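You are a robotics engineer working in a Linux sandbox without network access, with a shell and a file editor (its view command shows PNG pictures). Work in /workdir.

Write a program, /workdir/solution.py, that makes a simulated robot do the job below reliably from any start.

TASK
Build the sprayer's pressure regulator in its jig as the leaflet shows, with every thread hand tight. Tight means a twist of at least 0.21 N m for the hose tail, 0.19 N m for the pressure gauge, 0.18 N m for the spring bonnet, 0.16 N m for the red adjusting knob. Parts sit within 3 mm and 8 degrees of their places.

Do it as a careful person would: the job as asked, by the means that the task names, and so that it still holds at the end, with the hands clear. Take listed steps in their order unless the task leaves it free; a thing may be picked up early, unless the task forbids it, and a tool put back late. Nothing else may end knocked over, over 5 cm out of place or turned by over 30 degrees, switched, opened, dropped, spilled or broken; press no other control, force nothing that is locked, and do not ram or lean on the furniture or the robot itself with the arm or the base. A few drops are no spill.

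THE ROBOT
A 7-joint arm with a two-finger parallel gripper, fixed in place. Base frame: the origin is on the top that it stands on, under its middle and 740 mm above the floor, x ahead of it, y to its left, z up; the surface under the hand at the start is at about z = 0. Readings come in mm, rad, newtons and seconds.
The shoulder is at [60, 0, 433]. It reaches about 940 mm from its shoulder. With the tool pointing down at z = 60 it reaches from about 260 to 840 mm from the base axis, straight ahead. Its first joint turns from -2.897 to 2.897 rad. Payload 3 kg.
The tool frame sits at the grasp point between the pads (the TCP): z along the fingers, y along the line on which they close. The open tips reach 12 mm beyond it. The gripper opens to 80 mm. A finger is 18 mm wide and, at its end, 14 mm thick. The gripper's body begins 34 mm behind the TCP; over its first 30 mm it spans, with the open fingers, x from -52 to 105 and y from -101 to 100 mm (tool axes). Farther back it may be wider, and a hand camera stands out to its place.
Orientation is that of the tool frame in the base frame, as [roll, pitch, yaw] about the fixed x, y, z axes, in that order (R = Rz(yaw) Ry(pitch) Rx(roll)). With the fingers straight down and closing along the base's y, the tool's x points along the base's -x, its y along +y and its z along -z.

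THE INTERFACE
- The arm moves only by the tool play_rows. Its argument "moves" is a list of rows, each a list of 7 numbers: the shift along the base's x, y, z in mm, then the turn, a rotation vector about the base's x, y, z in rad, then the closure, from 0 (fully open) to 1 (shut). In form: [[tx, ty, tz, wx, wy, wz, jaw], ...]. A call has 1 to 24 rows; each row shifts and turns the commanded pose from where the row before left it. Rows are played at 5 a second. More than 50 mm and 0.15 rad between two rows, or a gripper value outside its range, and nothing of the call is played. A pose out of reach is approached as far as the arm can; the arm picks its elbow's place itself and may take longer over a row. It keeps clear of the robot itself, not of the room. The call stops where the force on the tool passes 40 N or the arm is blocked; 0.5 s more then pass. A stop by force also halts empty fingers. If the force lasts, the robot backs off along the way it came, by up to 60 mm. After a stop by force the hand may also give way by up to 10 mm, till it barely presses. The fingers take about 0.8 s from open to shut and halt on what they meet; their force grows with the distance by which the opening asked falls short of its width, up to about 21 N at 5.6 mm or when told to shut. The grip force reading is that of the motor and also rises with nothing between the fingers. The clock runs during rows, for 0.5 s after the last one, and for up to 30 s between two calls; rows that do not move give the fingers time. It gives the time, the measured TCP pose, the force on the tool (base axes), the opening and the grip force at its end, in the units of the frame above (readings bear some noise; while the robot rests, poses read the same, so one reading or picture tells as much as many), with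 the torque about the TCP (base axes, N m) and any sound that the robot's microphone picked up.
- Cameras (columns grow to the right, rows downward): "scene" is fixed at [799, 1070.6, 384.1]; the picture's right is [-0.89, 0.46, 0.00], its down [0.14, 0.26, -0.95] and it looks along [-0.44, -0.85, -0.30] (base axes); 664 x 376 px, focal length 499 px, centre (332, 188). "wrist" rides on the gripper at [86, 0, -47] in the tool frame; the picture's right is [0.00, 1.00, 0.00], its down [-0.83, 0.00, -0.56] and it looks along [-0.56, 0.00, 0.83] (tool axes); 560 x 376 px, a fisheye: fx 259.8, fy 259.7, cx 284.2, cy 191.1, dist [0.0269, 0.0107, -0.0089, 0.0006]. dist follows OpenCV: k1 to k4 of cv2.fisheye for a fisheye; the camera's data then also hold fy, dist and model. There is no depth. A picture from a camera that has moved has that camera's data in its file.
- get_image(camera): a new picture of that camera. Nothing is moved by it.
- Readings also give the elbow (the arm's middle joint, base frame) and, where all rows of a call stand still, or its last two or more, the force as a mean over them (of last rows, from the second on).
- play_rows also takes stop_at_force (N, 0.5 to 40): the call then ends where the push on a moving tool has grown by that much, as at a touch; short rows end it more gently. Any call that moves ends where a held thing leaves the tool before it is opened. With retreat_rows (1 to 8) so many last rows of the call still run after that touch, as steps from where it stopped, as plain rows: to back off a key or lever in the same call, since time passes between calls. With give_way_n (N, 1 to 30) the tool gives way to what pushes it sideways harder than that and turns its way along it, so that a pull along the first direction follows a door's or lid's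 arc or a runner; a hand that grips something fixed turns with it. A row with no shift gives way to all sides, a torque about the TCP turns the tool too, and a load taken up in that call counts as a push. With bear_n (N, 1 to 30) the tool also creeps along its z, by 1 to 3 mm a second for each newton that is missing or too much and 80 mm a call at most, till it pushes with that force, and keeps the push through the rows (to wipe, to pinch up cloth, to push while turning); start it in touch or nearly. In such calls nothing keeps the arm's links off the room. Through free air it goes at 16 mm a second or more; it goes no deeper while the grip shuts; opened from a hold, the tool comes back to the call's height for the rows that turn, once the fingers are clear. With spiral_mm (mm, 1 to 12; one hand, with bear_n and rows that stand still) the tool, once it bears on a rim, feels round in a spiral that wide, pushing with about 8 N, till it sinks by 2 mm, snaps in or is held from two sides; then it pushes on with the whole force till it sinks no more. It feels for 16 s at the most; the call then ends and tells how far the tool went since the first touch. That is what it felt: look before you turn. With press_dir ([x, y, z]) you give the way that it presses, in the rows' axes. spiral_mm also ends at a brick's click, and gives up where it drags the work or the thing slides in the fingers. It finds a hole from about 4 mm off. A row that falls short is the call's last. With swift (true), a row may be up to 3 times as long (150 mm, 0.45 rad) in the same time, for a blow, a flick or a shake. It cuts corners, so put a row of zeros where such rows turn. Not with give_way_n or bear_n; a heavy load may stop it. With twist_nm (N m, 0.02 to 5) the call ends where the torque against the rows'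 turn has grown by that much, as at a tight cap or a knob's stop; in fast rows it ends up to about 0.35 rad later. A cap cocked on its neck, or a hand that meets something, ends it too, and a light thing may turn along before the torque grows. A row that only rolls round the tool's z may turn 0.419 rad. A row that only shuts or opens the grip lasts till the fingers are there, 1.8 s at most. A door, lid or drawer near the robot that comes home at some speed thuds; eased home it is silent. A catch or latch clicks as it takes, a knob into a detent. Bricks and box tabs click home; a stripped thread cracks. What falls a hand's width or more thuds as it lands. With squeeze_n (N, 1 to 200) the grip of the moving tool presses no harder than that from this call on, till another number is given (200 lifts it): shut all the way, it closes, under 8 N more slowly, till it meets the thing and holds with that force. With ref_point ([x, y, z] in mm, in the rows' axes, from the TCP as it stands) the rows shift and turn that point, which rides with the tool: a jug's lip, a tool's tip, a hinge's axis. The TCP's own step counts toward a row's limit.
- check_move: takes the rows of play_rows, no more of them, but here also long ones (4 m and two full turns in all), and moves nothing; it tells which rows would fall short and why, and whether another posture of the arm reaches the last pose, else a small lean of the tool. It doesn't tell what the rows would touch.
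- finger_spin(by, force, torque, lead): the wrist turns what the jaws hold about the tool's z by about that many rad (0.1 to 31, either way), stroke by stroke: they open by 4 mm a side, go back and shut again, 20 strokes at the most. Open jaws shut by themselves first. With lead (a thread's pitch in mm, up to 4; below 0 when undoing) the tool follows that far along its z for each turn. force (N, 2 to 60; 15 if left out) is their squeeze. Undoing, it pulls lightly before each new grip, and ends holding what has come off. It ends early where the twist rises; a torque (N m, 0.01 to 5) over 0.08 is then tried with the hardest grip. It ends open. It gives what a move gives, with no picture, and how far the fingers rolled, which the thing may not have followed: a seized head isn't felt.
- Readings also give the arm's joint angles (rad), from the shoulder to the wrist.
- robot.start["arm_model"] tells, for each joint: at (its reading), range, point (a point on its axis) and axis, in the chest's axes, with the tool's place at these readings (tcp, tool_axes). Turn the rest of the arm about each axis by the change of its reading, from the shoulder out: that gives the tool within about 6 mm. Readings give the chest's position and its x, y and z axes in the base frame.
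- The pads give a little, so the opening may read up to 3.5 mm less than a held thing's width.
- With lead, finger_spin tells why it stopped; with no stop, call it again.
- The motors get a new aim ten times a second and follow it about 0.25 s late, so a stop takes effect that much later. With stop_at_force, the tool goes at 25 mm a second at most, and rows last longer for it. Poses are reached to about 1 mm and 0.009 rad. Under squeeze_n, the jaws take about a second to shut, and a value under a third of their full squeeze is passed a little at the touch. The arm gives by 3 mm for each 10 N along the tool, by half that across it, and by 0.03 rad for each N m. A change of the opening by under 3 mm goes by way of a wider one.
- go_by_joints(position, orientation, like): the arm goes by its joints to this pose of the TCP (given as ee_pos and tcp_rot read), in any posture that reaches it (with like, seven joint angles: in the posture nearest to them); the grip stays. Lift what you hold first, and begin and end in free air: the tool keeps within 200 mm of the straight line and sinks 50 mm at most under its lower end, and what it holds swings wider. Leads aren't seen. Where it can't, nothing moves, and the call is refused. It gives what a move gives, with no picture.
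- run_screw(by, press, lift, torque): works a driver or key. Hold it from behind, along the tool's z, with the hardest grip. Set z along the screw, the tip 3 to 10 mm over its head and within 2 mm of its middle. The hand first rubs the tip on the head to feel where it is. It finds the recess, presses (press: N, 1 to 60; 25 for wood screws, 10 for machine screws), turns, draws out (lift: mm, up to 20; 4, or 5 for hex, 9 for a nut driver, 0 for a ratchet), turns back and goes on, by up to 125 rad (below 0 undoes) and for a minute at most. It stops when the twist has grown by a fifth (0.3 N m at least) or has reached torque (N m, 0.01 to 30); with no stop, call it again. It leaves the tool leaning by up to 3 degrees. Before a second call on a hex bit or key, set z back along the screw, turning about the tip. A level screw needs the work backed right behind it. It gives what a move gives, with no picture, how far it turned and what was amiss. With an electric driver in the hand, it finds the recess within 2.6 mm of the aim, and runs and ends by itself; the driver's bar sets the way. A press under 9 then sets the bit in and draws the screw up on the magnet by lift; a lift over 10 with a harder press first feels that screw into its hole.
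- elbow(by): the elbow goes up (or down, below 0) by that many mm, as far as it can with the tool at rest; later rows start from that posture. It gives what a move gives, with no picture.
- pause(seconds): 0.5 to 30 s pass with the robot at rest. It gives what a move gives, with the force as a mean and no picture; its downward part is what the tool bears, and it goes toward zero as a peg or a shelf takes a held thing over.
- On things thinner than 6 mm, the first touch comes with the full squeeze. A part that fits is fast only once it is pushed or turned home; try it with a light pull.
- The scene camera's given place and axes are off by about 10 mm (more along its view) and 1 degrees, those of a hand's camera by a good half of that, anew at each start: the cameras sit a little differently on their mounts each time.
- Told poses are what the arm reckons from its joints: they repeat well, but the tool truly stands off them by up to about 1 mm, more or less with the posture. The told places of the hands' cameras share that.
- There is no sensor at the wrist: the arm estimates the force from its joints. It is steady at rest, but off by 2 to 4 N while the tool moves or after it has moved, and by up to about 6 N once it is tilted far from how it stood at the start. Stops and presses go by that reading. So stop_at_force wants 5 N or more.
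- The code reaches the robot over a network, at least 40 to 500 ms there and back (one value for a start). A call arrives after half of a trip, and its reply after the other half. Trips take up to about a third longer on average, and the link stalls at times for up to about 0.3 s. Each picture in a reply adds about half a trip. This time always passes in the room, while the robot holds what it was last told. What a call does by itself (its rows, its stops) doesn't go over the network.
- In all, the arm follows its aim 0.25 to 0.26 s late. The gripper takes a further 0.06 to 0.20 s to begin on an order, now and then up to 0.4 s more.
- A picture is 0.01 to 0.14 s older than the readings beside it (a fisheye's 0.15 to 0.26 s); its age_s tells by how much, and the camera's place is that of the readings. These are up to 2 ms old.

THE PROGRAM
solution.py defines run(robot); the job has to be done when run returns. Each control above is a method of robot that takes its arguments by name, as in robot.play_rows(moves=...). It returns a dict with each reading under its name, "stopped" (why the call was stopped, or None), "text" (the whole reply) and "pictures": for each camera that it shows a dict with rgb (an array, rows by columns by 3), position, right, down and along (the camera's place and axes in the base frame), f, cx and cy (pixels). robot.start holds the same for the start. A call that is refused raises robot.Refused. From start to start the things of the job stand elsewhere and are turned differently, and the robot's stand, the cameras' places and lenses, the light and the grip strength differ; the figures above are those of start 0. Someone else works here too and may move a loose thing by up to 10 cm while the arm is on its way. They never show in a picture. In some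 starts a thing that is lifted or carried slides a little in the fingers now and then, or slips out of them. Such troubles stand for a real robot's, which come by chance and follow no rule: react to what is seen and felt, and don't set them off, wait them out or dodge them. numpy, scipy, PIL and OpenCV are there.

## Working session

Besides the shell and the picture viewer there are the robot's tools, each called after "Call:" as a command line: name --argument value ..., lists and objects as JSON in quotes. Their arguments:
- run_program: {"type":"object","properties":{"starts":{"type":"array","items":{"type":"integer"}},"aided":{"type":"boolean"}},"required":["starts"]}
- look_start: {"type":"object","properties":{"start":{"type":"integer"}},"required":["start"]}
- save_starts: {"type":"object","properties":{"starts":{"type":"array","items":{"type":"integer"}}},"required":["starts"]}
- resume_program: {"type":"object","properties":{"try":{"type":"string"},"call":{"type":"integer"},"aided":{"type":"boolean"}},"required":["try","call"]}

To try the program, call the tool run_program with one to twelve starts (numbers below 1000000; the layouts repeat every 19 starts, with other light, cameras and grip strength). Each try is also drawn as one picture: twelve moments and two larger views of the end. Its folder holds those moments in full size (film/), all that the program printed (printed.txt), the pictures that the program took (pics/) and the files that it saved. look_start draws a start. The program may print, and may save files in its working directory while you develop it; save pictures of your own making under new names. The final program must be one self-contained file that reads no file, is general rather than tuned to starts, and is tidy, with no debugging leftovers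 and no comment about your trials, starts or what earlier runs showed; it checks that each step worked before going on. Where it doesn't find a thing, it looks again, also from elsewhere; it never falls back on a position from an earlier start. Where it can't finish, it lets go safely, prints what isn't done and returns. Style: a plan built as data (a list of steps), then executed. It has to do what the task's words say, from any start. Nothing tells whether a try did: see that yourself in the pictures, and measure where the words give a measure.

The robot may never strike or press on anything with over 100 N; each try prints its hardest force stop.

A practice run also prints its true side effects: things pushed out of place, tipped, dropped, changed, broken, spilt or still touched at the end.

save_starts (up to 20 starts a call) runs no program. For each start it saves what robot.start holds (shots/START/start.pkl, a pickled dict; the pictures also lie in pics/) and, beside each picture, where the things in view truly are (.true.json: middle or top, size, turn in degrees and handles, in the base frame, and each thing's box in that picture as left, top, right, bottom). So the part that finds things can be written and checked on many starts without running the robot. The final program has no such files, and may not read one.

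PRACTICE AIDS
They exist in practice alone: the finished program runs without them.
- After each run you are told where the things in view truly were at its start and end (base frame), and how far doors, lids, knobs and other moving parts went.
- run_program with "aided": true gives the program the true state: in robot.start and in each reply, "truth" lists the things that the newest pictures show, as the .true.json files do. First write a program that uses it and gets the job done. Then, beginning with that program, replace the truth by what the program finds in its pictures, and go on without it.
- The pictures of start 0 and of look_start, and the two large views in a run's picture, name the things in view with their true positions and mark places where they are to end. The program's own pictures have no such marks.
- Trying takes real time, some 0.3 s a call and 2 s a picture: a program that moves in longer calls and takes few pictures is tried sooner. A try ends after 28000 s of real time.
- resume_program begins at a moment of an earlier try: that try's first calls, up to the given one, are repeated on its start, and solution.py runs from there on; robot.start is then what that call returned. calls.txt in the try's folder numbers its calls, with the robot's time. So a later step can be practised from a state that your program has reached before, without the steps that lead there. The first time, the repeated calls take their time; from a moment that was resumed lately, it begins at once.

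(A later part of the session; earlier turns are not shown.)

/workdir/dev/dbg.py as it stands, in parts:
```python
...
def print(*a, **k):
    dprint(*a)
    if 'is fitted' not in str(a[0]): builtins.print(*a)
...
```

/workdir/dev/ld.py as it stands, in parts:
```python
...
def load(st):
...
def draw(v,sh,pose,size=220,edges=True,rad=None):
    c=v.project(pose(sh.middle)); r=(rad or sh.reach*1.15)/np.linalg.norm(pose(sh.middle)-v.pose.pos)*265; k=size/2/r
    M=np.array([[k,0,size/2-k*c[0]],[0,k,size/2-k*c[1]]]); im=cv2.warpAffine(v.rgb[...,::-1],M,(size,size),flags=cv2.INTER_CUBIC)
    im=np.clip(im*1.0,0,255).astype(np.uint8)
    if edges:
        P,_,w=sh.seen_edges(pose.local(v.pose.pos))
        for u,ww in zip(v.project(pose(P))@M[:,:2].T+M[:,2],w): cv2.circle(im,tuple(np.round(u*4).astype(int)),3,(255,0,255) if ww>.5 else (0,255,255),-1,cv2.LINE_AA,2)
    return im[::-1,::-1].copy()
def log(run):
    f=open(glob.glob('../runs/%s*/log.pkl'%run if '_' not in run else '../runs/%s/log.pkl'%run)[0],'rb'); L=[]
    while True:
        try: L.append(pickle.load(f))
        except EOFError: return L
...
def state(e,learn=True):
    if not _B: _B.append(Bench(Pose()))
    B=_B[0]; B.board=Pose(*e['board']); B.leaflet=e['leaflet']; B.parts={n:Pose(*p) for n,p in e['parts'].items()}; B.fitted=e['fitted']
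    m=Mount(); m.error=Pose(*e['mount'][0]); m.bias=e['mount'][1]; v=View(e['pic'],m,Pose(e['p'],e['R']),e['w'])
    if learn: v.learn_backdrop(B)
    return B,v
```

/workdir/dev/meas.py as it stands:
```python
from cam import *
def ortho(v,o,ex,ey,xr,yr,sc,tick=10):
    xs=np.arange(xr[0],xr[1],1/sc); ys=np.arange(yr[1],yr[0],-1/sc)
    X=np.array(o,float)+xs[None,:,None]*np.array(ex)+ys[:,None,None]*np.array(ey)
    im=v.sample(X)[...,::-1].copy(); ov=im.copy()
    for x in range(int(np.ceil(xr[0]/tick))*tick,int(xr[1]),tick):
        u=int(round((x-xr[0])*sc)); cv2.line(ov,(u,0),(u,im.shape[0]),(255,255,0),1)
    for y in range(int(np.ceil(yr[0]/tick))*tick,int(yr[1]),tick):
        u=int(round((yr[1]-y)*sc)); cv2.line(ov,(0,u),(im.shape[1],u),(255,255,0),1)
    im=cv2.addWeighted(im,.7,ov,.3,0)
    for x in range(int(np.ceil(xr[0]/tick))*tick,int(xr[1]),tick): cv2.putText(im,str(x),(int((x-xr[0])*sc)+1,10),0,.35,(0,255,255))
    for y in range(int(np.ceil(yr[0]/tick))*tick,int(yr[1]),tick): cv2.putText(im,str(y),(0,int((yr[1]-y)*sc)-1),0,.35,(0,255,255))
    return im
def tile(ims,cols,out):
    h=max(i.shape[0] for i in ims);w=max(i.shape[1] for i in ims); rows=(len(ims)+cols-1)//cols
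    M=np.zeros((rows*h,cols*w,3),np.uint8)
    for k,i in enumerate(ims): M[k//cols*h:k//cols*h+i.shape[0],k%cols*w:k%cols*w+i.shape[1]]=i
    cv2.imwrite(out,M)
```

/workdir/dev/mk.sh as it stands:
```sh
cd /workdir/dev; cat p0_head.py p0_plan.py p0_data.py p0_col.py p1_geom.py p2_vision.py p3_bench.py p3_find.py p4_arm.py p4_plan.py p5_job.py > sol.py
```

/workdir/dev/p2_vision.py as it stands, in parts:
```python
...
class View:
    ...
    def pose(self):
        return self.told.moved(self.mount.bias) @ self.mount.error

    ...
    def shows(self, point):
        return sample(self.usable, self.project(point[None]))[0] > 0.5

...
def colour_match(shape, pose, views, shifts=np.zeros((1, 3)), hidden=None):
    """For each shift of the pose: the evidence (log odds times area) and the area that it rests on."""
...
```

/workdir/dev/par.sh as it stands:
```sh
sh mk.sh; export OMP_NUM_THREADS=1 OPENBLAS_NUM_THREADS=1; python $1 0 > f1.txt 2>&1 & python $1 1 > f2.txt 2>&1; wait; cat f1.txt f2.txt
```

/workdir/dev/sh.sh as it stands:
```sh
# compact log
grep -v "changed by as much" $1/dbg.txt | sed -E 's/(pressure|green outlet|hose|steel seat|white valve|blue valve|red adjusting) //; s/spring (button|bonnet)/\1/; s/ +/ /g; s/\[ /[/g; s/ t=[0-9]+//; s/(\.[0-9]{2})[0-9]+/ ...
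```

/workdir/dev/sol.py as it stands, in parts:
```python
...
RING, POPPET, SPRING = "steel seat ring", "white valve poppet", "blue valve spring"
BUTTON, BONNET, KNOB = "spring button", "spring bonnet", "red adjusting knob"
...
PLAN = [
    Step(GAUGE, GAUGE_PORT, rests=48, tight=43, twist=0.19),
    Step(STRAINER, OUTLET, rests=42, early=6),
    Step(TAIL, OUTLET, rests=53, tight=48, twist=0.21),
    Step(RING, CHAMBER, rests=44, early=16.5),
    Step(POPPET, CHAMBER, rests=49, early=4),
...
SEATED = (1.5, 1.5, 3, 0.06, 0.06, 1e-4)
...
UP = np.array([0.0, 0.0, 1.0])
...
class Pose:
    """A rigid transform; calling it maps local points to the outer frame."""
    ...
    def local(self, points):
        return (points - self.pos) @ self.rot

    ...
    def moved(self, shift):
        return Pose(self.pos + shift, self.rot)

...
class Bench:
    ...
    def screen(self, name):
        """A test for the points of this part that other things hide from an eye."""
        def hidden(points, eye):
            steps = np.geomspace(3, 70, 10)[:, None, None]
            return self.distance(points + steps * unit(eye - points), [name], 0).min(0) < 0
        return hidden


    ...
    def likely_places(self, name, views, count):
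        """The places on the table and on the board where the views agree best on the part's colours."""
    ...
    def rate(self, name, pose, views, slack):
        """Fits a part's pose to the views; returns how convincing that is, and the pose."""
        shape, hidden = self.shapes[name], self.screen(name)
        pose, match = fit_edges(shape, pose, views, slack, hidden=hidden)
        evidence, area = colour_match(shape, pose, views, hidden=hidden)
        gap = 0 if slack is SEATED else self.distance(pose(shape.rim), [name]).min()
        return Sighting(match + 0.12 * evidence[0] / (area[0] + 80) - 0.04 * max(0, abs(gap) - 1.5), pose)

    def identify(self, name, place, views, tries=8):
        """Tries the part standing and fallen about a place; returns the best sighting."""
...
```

```bash
cd /workdir/runs; for s in 57 64; do echo == $s; sh ../dev/sh.sh 013_start$s | grep -v -E "POSTURE|last_look|finger_spin|is fitted" | cut -c1-175; done
```

```text
== 57
#33 v11 measure_board 0.56 [480.33 296.94 0.72]
#33 v11 survey done [216s]
#42 v14 identify gauge 0.63 at [142. 5.2 33.2] tilt 0 (err [-0.5 -0.1 -0.1] T 0)
#42 v14 plan gauge tilt 0>0 lean 0>0 w 42/54 tcp [0. 0. 32.] to [62. -10. 48.]
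#59 v16 hand w 41.1 at [62.1 -9.9 112.7] tilt 0 (err [-0.6 0.1 0.4] T 0)
#60 v16 insert foot [61.8 -10.1 48.3]
#72 v19 inspect gauge 0.54 47.5 (want 48) at [62.1 -9.9 67.2] tilt 0 (err [-0.6 0. -0.1] T 0)
#89 v22 inspect gauge 0.53 42.2 (want 43) at [62.2 -9.7 61.8] tilt 0 (err [-0.6 -0.1 -0.4] T 0) [14s]
#98 v25 identify strainer 0.93 at [-294.4 -81. 25.5] tilt 0 (err [-0.6 0.3 0.2] T 0)
#98 v25 plan strainer tilt 0>0 lean -8>-8 w 18/30 tcp [0. 0. 26.] to [-62. -10. 48.]
Trying again, as the strainer slipped out of the fingers.
#124 v29 identify strainer -0.18 at [-184.6 -23. 25.5] tilt 0 (err [-27.3 -67.3 0.2] T 0)
#142 v35 identify strainer 0.92 at [-251.8 -51.8 25.2] tilt 0 (err [-0.1 0.5 -0.1] T 0)
#142 v35 plan strainer tilt 0>0 lean 0>0 w 18/30 tcp [0. 0. 26.] to [-62. -10. 48.]
#158 v37 hand w 16.6 at [-62.1 -9.6 104.3] tilt 0 (err [-0.5 -0.4 0. ] T 1)
 #163 play_rows [517.4, 347.4, 70.2] F [0.4, 0.8, 2.5] w 16.6 the tool went since the first touch: [-0.1, -0.4, -11.0] | stopped in row 8: it sank and bears again, or is held 
#163 v37 insert foot [-61.9 -9.5 43.7] [12s]
#175 v40 inspect strainer 0.81 41.6 (want 42) at [-61.9 -9.9 53.1] tilt 0 (err [-0.9 0.6 -0.2] T 0) [11s]
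#184 v43 identify tail 0.87 at [-209. -179. 23.9] tilt 0 (err [-0.3 0.3 0.6] T 0)
#184 v43 plan tail tilt 0>0 lean 0>0 w 31/43 tcp [0. 0. 18.] to [-62. -10. 53.]
#194 v45 hand w 29.2 SLID [-0.6 0.4 4. -0. -1.2 0. ] at [-62.7 -10.2 118.1] tilt 1 (err [-0.5 0.4 0.8] T 0)
#198 v45 insert foot [-62.2 -9.8 53.2] [14s]
#210 v48 inspect tail 0.57 53.1 (want 53) at [-61.6 -9.6 77.1] tilt 0 (err [-0.9 0.2 0.8] T 0) [14s]
#228 v51 inspect tail 0.55 47.8 (want 48) at [-61.5 -10.1 71.8] tilt 0 (err [-0.3 -0.5 0.5] T 0) [12s]
#238 v54 identify ring 0.73 at [-90.9 -119.2 19.6] tilt 0 (err [-0.6 0.5 0.4] T 0)
#238 v54 plan ring tilt 0>0 lean 0>0 w 20/32 tcp [0. 0. 18.] to [0. -10. 60.]
#255 v56 hand w 18.5 at [0.1 -10. 111.3] tilt 0 (err [-0.8 -0.1 0.1] T 0)
#256 v56 insert foot [-0.4 -9.9 61.6]
#269 v59 inspect ring 0.37 43.2 (want 44) at [0.6 -10. 49.2] tilt 2 (err [-0.2 -0.4 -0.1] T 0) [11s]
#279 v62 identify poppet 0.88 at [-16.9 -160.9 14.9] tilt 0 (err [-0.4 -0.3 0.6] T 0)
#279 v62 plan poppet tilt 0>0 lean 0>0 w 10/22 tcp [0. 0. 30.] to [-0. -10. 49.]
#295 v64 hand w 8.5 at [0.1 -10.2 109. ] tilt 0 (err [-1. 0.2 0.7] T 0)
#296 v64 insert foot [-0.3 -9.8 49. ]
#308 v67 inspect poppet 0.80 48.5 (want 49) at [-0.2 -10.2 63.5] tilt 0 (err [-0.8 0.3 0.3] T 0)
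#317 v70 identify spring 0.97 at [-163.2 31. 28.6] tilt 0 (err [-0.3 0.3 0.3] T 0)
#317 v70 plan spring tilt 0>0 lean 0>0 w 18/30 tcp [0. 0. 27.] to [-0. -10. 65.]
#334 v72 hand w 16.6 at [-0.2 -10.3 124.3] tilt 0 (err [-0.8 0.4 0. ] T 1)
#335 v72 insert foot [0.2 -10.3 65. ]
#347 v75 inspect spring 0.84 64.9 (want 65) at [0.3 -10.4 79.5] tilt 1 (err [-0.2 0.1 0.2] T 0) [11s]
#357 v78 identify button 0.91 at [-53.3 85.1 22. ] tilt 0 (err [0.1 0.4 0.7] T 0)
#357 v78 plan button tilt 0>0 lean 0>0 w 19/31 tcp [0. 0. 18.] to [0. -11. 91.]
#373 v80 hand w 17.8 at [0.5 -10.6 143.7] tilt 0 (err [-0.5 0.1 0.4] T 0)
#378 v80 insert foot [-0.4 -10. 88.4]
#390 v83 inspect button 0.79 87.6 (want 88) at [-0.3 -10.2 95.6] tilt 0 (err [-0.6 0.4 0.4] T 0) [10s]
#399 v86 identify bonnet 0.67 at [208.9 62.2 46.8] tilt 0 (err [-0.5 0.3 0.5] T 0)
#399 v86 plan bonnet tilt 0>0 lean 0>0 w 29/41 tcp [0. 0. 52.] to [0. -10. 58.]
Trying again, as the bonnet slipped out of the fingers.
#420 v90 identify bonnet 0.68 at [209.1 60.9 46.8] tilt 0 (err [-0.6 0.1 0.5] T 0)
#420 v90 plan bonnet tilt 0>0 lean 0>0 w 29/41 tcp [0. 0. 52.] to [0. -10. 58.]
#433 v92 hand w 28.1 at [-0.2 -10. 144. ] tilt 0 (err [-0.6 0.2 0.7] T 0)
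#435 v92 insert foot [0.4 -10.2 57.9] [12s]
#447 v95 inspect bonnet 0.59 57.7 (want 58) at [0.3 -9.8 90.7] tilt 0 (err [0.2 -0.3 0.4] T 0) [11s]
#467 v98 inspect bonnet 0.58 51.9 (want 52) at [0.3 -9.9 84.9] tilt 0 (err [0.1 -0.3 0.6] T 0) [10s]
#477 v101 identify knob 0.68 at [80.9 101.1 32.4] tilt 0 (err [-0.5 0.3 0.1] T 0)
#477 v101 plan knob tilt 0>0 lean 0>0 w 35/47 tcp [0. 0. 31.] to [0. -10. 114.]
#488 v103 hand w 34.4 at [0.1 -9.7 178.2] tilt 0 (err [-0.5 -0.3 0.9] T 0)
#492 v103 insert foot [0.3 -9.5 113.8] [11s]
#504 v106 inspect knob 0.70 113.8 (want 114.5) at [0.2 -10. 132.3] tilt 1 (err [-0.9 -0.1 -0. ] T 0) [11s]
#522 v109 inspect knob 0.70 105.3 (want 105) at [0.3 -10. 123.8] tilt 0 (err [-1. -0.2 0.5] T 0) [20s]
END fitted 9 real 1450 cpu 98 sim 1227 pics 109
== 64
#35 v12 measure_board 0.55 [191.28 516.31 0.15]
#35 v12 survey done
 gauge at [256.2 -98.1 33.6] tilt 0 (err [1.9 -0.9 -0.2] T 0) [212s]
#44 v15 identify gauge 0.51 at [256.1 -97.6 33.2] tilt 0 (err [1.4 -0.7 -0.6] T 0)
#44 v15 plan gauge tilt 0>0 lean 0>0 w 42/54 tcp [0. 0. 32.] to [62. -10. 48.]
 #55 go_by_joints [242.1, 552.3, 124.3] F [-1.9, 1.2, 0.2] w 0.0 stopped: the held thing left the tool; the commanded pose is now the measured one
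Trying again, as the gauge slipped out of the fingers.
#67 v19 identify gauge 0.11 at [60.9 0.9 61.8] tilt 86 (err [-84.3 -74. 27. ] T 89)
#85 v25 identify gauge 0.80 at [173.3 -8.1 34.9] tilt 90 (err [1.5 -0.9 0. ] T 89)
#85 v25 plan gauge tilt 90>0 lean -8>82 w 42/54 tcp [-10. 0. 40.] to [62. -10. 48.]
#103 v27 hand w 40.6 at [61.8 -10.1 112.4] tilt 0 (err [1.2 -0.1 -1.4] T 2)
#104 v27 insert foot [61.8 -9.8 47.1]
#117 v30 inspect gauge 0.51 47.5 (want 48) at [62.4 -9.6 67.1] tilt 0 (err [0.2 0.6 -0.7] T 0)
#134 v33 inspect gauge 0.52 42.0 (want 43) at [61.9 -10.3 61.7] tilt 0 (err [0.3 -0.2 -1.2] T 0) [11s]
#143 v36 identify strainer 0.86 at [-196. -117.9 25.2] tilt 0 (err [0. 0.4 -0.6] T 0)
#143 v36 plan strainer tilt 0>0 lean 0>0 w 18/30 tcp [0. 0. 26.] to [-62. -10. 48.]
#156 v38 hand w 16.8 at [-61.9 -10.3 104.5] tilt 0 (err [-0.2 0.2 -0.3] T 0)
#158 v38 insert foot [-61.6 -9.9 45.3]
#170 v41 inspect strainer 0.78 41.5 (want 42) at [-61.5 -10.1 53. ] tilt 0 (err [1. 0.7 -0.9] T 0) [11s]
#179 v44 identify tail 0.91 at [-149.8 16.2 37.9] tilt 0 (err [0.9 0.9 0.1] T 0)
#179 v44 plan tail tilt 0>0 lean 0>0 w 31/43 tcp [0. 0. 18.] to [-62. -10. 53.]
#189 v46 hand w 29.3 at [-61.9 -9.6 121.7] tilt 0 (err [0.3 0.7 -0.1] T 0)
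#193 v46 insert foot [-62. -9.7 53.2] [17s]
#205 v49 inspect tail 0.53 52.9 (want 53) at [-62.1 -10.2 76.9] tilt 0 (err [0.6 0.2 0. ] T 0) [15s]
#222 v52 inspect tail 0.50 47.3 (want 48) at [-61.8 -9.9 71.3] tilt 0 (err [0.6 -0.3 -0.5] T 0) [18s]
#231 v55 identify ring 0.64 at [-17.8 81. 19.7] tilt 0 (err [0.4 0. -0.2] T 0)
#231 v55 plan ring tilt 0>0 lean 0>0 w 20/32 tcp [0. 0. 18.] to [0. -10. 60.]
#247 v57 hand w 18.7 at [-0.1 -9.9 111.7] tilt 0 (err [0.2 0.2 -0.2] T 0)
#249 v57 insert foot [0.1 -9.7 59.5] [10s]
#261 v60 inspect ring 0.47 43.2 (want 44) at [0.4 -10.1 49.2] tilt 1 (err [0.7 0.5 -0.6] T 0) [11s]
#271 v63 identify poppet 0.91 at [-82.9 -119. 28.8] tilt 0 (err [0.8 0.6 -0. ] T 0)
#271 v63 plan poppet tilt 0>0 lean 0>0 w 10/22 tcp [0. 0. 30.] to [0. -10. 49.]
#287 v65 hand w 8.4 at [0. -10.7 108.7] tilt 0 (err [0.9 -0.2 -0.1] T 1)
#291 v65 insert foot [-0.2 -10.5 48.8]
#303 v68 inspect poppet 0.76 48.9 (want 49) at [-0.3 -11. 63.9] tilt 0 (err [0.8 0.4 0.1] T 0) [12s]
#314 v71 identify spring 0.90 at [101.3 34.9 22.5] tilt 90 (err [1.2 0.6 -0.4] T 90)
#314 v71 plan bonnet* tilt 0>0 lean 0>0 w 29/41 tcp [0. 0. 52.] to [-160. 90. 14.] [17s]
 #327 play_rows [14.5, 466.6, 99.5] F [-0.1, 1.1, -0.2] w 0.0 stopped in row 9: the held thing left the tool; the commanded pose is now the measured one
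Trying again, as the bonnet slipped out of the fingers.
#340 v75 identify spring 0.92 at [101.2 35.1 22.5] tilt 90 (err [1.1 0.7 -0.4] T 90)
#340 v75 plan spring tilt 90>0 lean 36>-54 w 18/30 tcp [-8. 0. 26.] to [-0. -11. 65.]
#354 v77 hand w 17.0 at [-0.1 -10.6 124.8] tilt 0 (err [0.7 0.8 0.9] T 0)
#358 v77 insert foot [-0.9 -10.4 65.6] [12s]
#371 v80 inspect spring 0.81 64.3 (want 65) at [-0.7 -11. 78.9] tilt 1 (err [0.6 0.1 -0.9] T 0) [15s]
#382 v83 identify button 0.85 at [42. 60.8 21.8] tilt 0 (err [1. 0. -0.] T 0)
#382 v83 plan button tilt 0>0 lean 0>0 w 19/31 tcp [0. 0. 18.] to [-0. -11. 91.]
#400 v85 hand w 17.5 at [-0.1 -10.8 143.6] tilt 0 (err [0.8 0.6 -0.2] T 0)
#404 v85 insert foot [-0.5 -11.1 89.2]
#416 v88 inspect button 0.71 87.2 (want 88) at [-0.6 -11.1 95.2] tilt 0 (err [0.7 0.1 -0.6] T 0) [10s]
#425 v91 identify bonnet 0.65 at [-187.6 38.7 30.7] tilt 95 (err [0.3 0. 0.8] T 95)
#425 v91 plan bonnet* tilt 95>17 lean -12>66 w 29/41 tcp [-3. 0. 54.] to [-169. 93. 20.]
#449 v95 identify bonnet 0.67 at [-170.2 92.9 46.7] tilt 0 (err [0.2 0.6 -0.1] T 0)
#449 v95 plan bonnet tilt 0>0 lean 0>0 w 29/41 tcp [0. 0. 52.] to [0. -10. 58.]
Trying again, as the bonnet slipped out of the fingers.
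#476 v99 identify bonnet 0.09 at [-33.7 28.8 59.9] tilt 0 (err [68.1 20.9 13.1] T 0)
#495 v105 identify bonnet 0.67 at [-95.9 62.3 46.8] tilt 0 (err [0.4 0.6 -0.1] T 0)
#495 v105 plan bonnet tilt 0>0 lean 0>0 w 29/41 tcp [0. 0. 52.] to [0. -10. 58.]
#507 v107 hand w 28.3 at [0.3 -10.2 144.2] tilt 0 (err [0.7 0.3 -0.7] T 0)
#509 v107 insert foot [0.1 -10.3 57.8] [12s]
#521 v110 inspect bonnet 0.57 57.7 (want 58) at [-0.3 -10.4 90.7] tilt 0 (err [0.4 -0.2 -0.1] T 0) [13s]
#539 v113 inspect bonnet 0.57 51.7 (want 52) at [0.7 -10.1 84.7] tilt 0 (err [0.9 0.7 -0.1] T 0) [12s]
#549 v116 identify knob 0.75 at [6.2 -62.4 32.5] tilt 0 (err [0.8 -0.4 -0.3] T 0)
#549 v116 plan knob tilt 0>0 lean -32>-32 w 35/47 tcp [0. 0. 31.] to [1. -10. 114.]
#564 v118 hand w 34.3 at [0.4 -9.7 178.4] tilt 0 (err [0.4 0.7 0.6] T 0)
#568 v118 insert foot [0.4 -10.4 113.8] [15s]
#580 v121 inspect knob 0.58 113.7 (want 114.5) at [0.5 -10.3 132.2] tilt 0 (err [0.9 0.4 -0.6] T 0) [19s]
#599 v124 inspect knob 0.57 105.3 (want 105) at [0.1 -10.4 123.8] tilt 1 (err [0.7 -0. -0.1] T 0) [11s]
END fitted 9 real 1725 cpu 141 sim 1487 pics 124
```

```bash
cd /workdir/runs; echo == 73; sh ../dev/sh.sh 013_start73 | grep -v -E "POSTURE|last_look|is fitted" | grep -B4 -A3 -E "40|passed" | grep -E -B4 -A3 "stopped: [^t]|force" | cut -c1-200 | head -30; echo == 74;  sh ../dev/sh.sh 013_start74 | grep -E "ring|button" | cut -c1-150
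```

```text
== 73
#219 v45 inspect tail 0.56 47.9 (want 48) at [-61.6 -9.8 71.9] tilt 0 (err [-0.5 0.3 0.4] T 0) [12s]
#230 v48 identify ring 0.71 at [-251. 141.7 19.8] tilt 0 (err [-0.4 -0. 0.3] T 0)
#230 v48 plan ring tilt 0>0 lean -8>-8 w 20/32 tcp [0. 0. 18.] to [0. -10. 60.]
#246 v50 hand w 18.6 at [0. -10.2 111.6] tilt 0 (err [-0.4 -0. 0.1] T 0)
 #248 play_rows [473.0, 304.0, 77.5] F [-0.6, -2.5, 1.0] w 18.6 the tool went since the first touch: [-0.2, -0.1, -3.3] | stopped in row 4: the force on the tool passed its limit at 40 N (the readings
#248 v50 insert foot [-0.2 -10.1 58.5]
#261 v53 inspect ring 0.46 43.9 (want 44) at [0.2 -10.3 49.9] tilt 1 (err [-0.6 -0.1 0.4] T 0) [10s]
#273 v56 identify poppet 0.95 at [73.9 -85.2 28.8] tilt 0 (err [0.4 -0.2 0.4] T 0)
== 74
 ring at [-261.4 -160.2 10.6] tilt 45 (err [239.2 232.1 1. ] T 90)
 button at [72.9 -158. 9.4] tilt 90 (err [-236.9 -238.5 1.8] T 52) [221s]
#183 v44 identify ring 0.43 at [-262.1 -159.8 9.6] tilt 90 (err [240. 232.4 0.1] T 90)
#201 v50 identify ring 0.41 at [-261.8 -159.6 9.6] tilt 90 (err [239.9 232. 0.1] T 90)
#243 v64 identify ring 0.46 at [125.5 -77.8 20. ] tilt 0 (err [23.6 -99.5 10.4] T 90)
#253 v67 identify ring 0.45 at [-262. -159.7 9.7] tilt 90 (err [240. 232.2 0.1] T 90)
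#286 v78 identify ring 0.42 at [-262. -159.8 9.6] tilt 90 (err [239.9 232.3 0. ] T 90)
Stopped, as the ring is nowhere to be seen. Not fitted: steel seat ring, white valve poppet, blue valve spring, button, spring bonnet, red adjusting k
```

```bash
cd /workdir/runs; cat 013_*/dbg.txt 011_*/dbg.txt | grep "^   #" | sed -E 's/.* w [0-9.]+ //' | tr '|' '\n' | sed -E 's/-?[0-9.]+/N/g; s/^ //; s/ $//' | sort | uniq -c | sort -rn | cut -c1-170; for s in 013_*; do echo $s $(grep -E "finger_spin|is fitted" $s/dbg.txt | sed -E 's/.*is fitted.*/;/; s/.*finger_spin t=[0-9]+ \[[^,]*,[^,]*, ([0-9.]+)\].* rolled[^0-9]*([0-9.]+).*stopped: (.{12}).*/z\1:\2(\3)/; s/.*finger_spin t=[0-9]+ \[[^,]*,[^,]*, ([0-9.]+)\].* rolled[^0-9]*([0-9.]+).*/z\1:\2/' | cut -c1-100); done; grep -m2 finger_spin 013_start57/dbg.txt
```

```text
     63 strokes: N
     63 fingers rolled: N
     62 stopped in row N: the force on the tool changed by as much as was asked; the commanded pose now lies on the row's line, as far al
     47 POSTURE off N
     30 stopped: the twist at the wrist rose to the torque asked for
      9 stopped in row N: the force on the tool changed by as much as was asked; the commanded pose now lies on the row's line, as far alo
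      6 the tool went since the first touch: [N, N, N]
      5 stopped in row N: it sank and bears again, or is held from two sides; the commanded pose is now the measured one
      3 stopped: the held thing left the tool; the commanded pose is now the measured one
      1 stopped in row N: the held thing left the tool; the commanded pose is now the measured one
      1 stopped in row N: the force on the tool passed its limit at N N (the readings are from after the stop); the commanded pose is now
013_start57 z75.9:19.722 z73.9:4.992(the twist at) ; ; z68.8:19.548 z68.1:1.222(the twist at) ; ; ; ; ; z105.7:19.548 z103.9:5.445(the twist at) ; z142.1:19.548 z138.2:15.708 z137.8:2.356(the twist at) ;
013_start58 z75.3:19.548 z73.5:5.445(the twist at) ; ; z66.8:19.722 z66.5:0.035(the twist at) ; ; ; ; ; z105.4:19.548 z104.4:6.353(the twist at) ; z140.8:19.548 z136.4:15.708 z135.2:2.356(the twist at) ;
013_start62 z75.2:19.722 z73.9:5.271(the twist at) ; ; z67.3:19.007(the twist at) ; ; ; ; ; z104.4:19.722 z103.6:5.236(the twist at) ; z140.7:19.722 z136.5:15.708 z135.6:2.356(the twist at) ;
013_start64 z75.8:19.548 z74.4:5.445(the twist at) ; ; z67.7:19.722 z67.4:1.292(the twist at) ; ; ; ; ; z104.8:19.548 z103.6:5.428(the twist at) ; z140.0:19.548 z136.2:15.708 z135.9:1.937(the twist at) ;
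013_start65 z76.3:19.722 z74.7:5.009(the twist at) ; ; z67.2:19.897 z67.2:0.628(the twist at) ; ; ; ; ; z106.0:19.722 z104.2:5.445(the twist at) ; z139.2:19.722 z135.1:15.708 z134.4:1.955(the twist at) ;
013_start70 z74.3:19.722 z72.9:5.253(the twist at) ; ; z68.3:19.024(the twist at) ; ; ; ; ; z104.3:19.722 z103.0:5.358(the twist at) ; z141.5:19.722 z137.2:15.708 z136.5:1.937(the twist at) ;
013_start73 z75.5:19.722 z73.5:4.992(the twist at) ; ; z68.5:18.71(the twist at) ; ; ; ; ; z105.1:19.548 z102.9:5.445(the twist at) ; z141.1:19.548 z137.6:15.708 z136.6:2.356(the twist at) ;
013_start74 z75.6:19.722 z74.4:4.992(the twist at) ; ; z68.3:18.692(the twist at) ;
   #77 finger_spin t=198 [429.7, 259.5, 75.9] F [-1.9, 2.2, 0.9] w 62.9 fingers rolled: 19.722 | strokes: 7
   #78 finger_spin t=236 [430.1, 260.2, 73.9] F [0.5, 0.5, 2.0] w 62.2 fingers rolled: 4.992 | strokes: 4 | stopped: the twist at the wrist rose to the torque asked for
```

```bash
cd /workdir/dev; cat > t14.py <<'E'
from ld import *
L=log('013_start74'); B,v=state(L[12],0); V=[]
for e in L[:11]:
    e.update({k:L[12][k] for k in ('board','leaflet','mount','parts')}); V.append(state(e)[1])
del B.parts[RING],B.parts[BUTTON]; ims=[]
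for t in (RING,BUTTON):
    c=np.array(L[12]['truth'][t]['centre'],float)
    for n in (RING,BUTTON):
        print(t,n,[round(B.identify(n,c+d,V).rating,2) for d in ([0,0,0],[4,0,0],[0,4,0],[-4,0,0],[0,-4,0])])
    W=sorted(V,key=lambda v:np.linalg.norm(v.pose.pos-c)+999*(not v.shows(c)))[:7]
    ims.append(np.hstack([draw(v,B.shapes[t],Pose(c-6*UP),160,False,25) for v in W]))
for n in (RING,BUTTON): print(B.board.local(B.likely_places(n,V,4)).round())
cv2.imwrite('../m0.png',np.vstack(ims))
E
python t14.py
```

```text
steel seat ring steel seat ring [np.float64(0.42), np.float64(0.42), np.float64(0.62), np.float64(0.42), np.float64(0.42)]
steel seat ring spring button [np.float64(0.58), np.float64(0.58), np.float64(0.58), np.float64(0.58), np.float64(0.58)]
spring button steel seat ring [np.float64(0.51), np.float64(0.51), np.float64(0.51), np.float64(0.5), np.float64(0.51)]
spring button spring button [np.float64(0.64), np.float64(0.61), np.float64(0.64), np.float64(0.63), np.float64(0.64)]
[[  72. -162.    7.]
 [-264. -159.    7.]
 [ 477. -150.    7.]
 [ 294.  -51.   21.]]
[[-264. -159.    9.]
 [  72. -159.    9.]
 [ 477. -147.    9.]
 [ 291.  -54.   23.]]
```

View /workdir/m0.png

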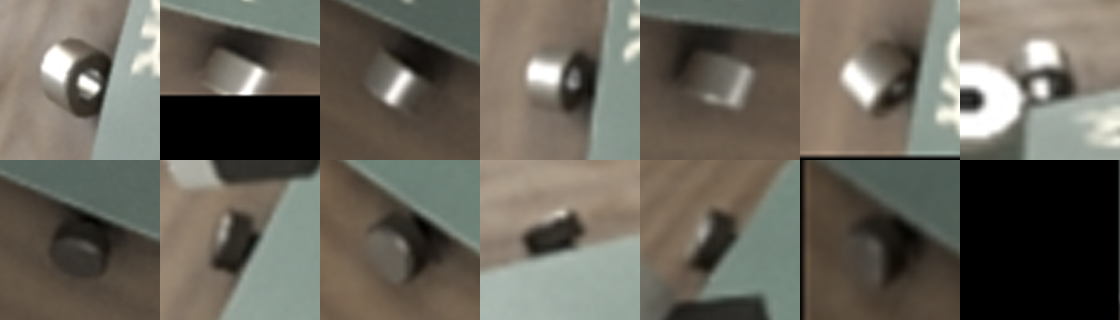

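```bash
cd /workdir/dev; cat > t15.py <<'E'
from ld import *
import re
R={}
def seated(B,s,h,V):
    seat=Pose(B.board([*s.port,h])); n=s.part; x=max(B.rate(n,seat.moved(r*UP),V,SEATED) for r in (0,3,7,12)); ev,ar=colour_match(B.shapes[n],x.pose,V,hidden=B.screen(n))
    return x.rating,ev[0]/ar[0],x.pose.pos[2]-seat.pos[2],np.linalg.norm(x.pose.pos[:2]-seat.pos[:2])
for run in sorted(glob.glob('../runs/013_*'))[int(sys.argv[1])::2]:
    L=log(run.split('/')[-1]); prev={}
    for l in open(run+'/dbg.txt'):
        m=re.match(r'#\d+ t=\d+ v(\d+) inspect (.*?) (-?\d\.\d\d) \S+ \(want ([\d.]+)',l)
        if not m: continue
        k,n=int(m[1]),m[2]; s=[s for s in PLAN if s.part==n][0]; first=(n not in prev); prev[n]=1
        for tag,kk in (('yes',k),('no',prev.get(s.port,11)))[:1+first]:
            V=[]
            for e in L[kk-3:kk]: V.append(state({**e,**{q:L[k-1][q] for q in ('board','leaflet','mount','parts')}})[1])
            R.setdefault((n,tag),[]).append(seated(state(L[k-1],0)[0],s,float(m[4]),V))
        prev[s.port]=k
pickle.dump(R,open('/tmp/r%s.pkl'%sys.argv[1],'wb'))
E
sh par.sh t15.py; cat > t15b.py <<'E'
import pickle,numpy as np
np.set_printoptions(precision=2,suppress=True)
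A,B=[pickle.load(open('/tmp/r%d.pkl'%i,'rb')) for i in (0,1)]
for k in A: x=np.array(A[k]+B[k]); print(k,x.min(0),x.max(0))
E
python t15b.py
```

```text
('pressure gauge', 'yes') [ 0.46  0.18 -0.98  0.22] [0.55 1.07 0.27 0.87]
('pressure gauge', 'no') [-0.1  -2.14 -3.1   0.7 ] [ 0.02 -2.    5.22  2.94]
('green outlet strainer', 'yes') [ 0.75  0.27 -0.5   0.11] [0.81 0.73 0.16 1.14]
('green outlet strainer', 'no') [ 0.02 -2.3  -8.67  0.14] [ 0.14 -2.19  1.61  1.55]
('hose tail', 'yes') [ 0.48 -0.69 -0.65  0.21] [ 0.57 -0.35  0.65  0.71]
('hose tail', 'no') [-0.02 -1.92 -1.27  0.75] [ 0.05 -1.8   3.83  3.08]
('steel seat ring', 'yes') [ 0.37 -1.29 -0.83  0.27] [ 0.47 -0.3   0.18  0.69]
('steel seat ring', 'no') [ 0.23 -2.3   8.85  0.23] [ 0.3  -2.27  9.43  0.41]
('white valve poppet', 'yes') [ 0.7   1.17 -0.45  0.05] [0.8  1.39 0.51 1.27]
('white valve poppet', 'no') [ 0.15 -1.93 -1.56  0.27] [ 0.24 -1.54  6.26  1.47]
('blue valve spring', 'yes') [ 0.78  0.69 -0.82  0.33] [0.84 1.06 0.34 1.57]
('blue valve spring', 'no') [ 0.05 -2.3  -3.35  0.25] [ 0.1  -2.3  -2.76  1.56]
('spring button', 'yes') [ 0.69  0.84 -0.81  0.38] [0.79 1.28 0.04 1.38]
('spring button', 'no') [ 0.05 -2.23 -6.64  0.27] [ 0.13 -2.05  8.56  2.94]
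('spring bonnet', 'yes') [ 0.53 -0.1  -0.3   0.21] [0.59 0.29 0.33 0.79]
('spring bonnet', 'no') [ 0.04 -1.55 -3.03  1.9 ] [ 0.1  -1.43 13.6   7.21]
('red adjusting knob', 'yes') [ 0.57  0.41 -0.79  0.13] [0.7  1.09 0.45 0.86]
('red adjusting knob', 'no') [-0.03 -2.27  2.17  0.3 ] [ 0.03 -1.93  4.07  0.99]
```

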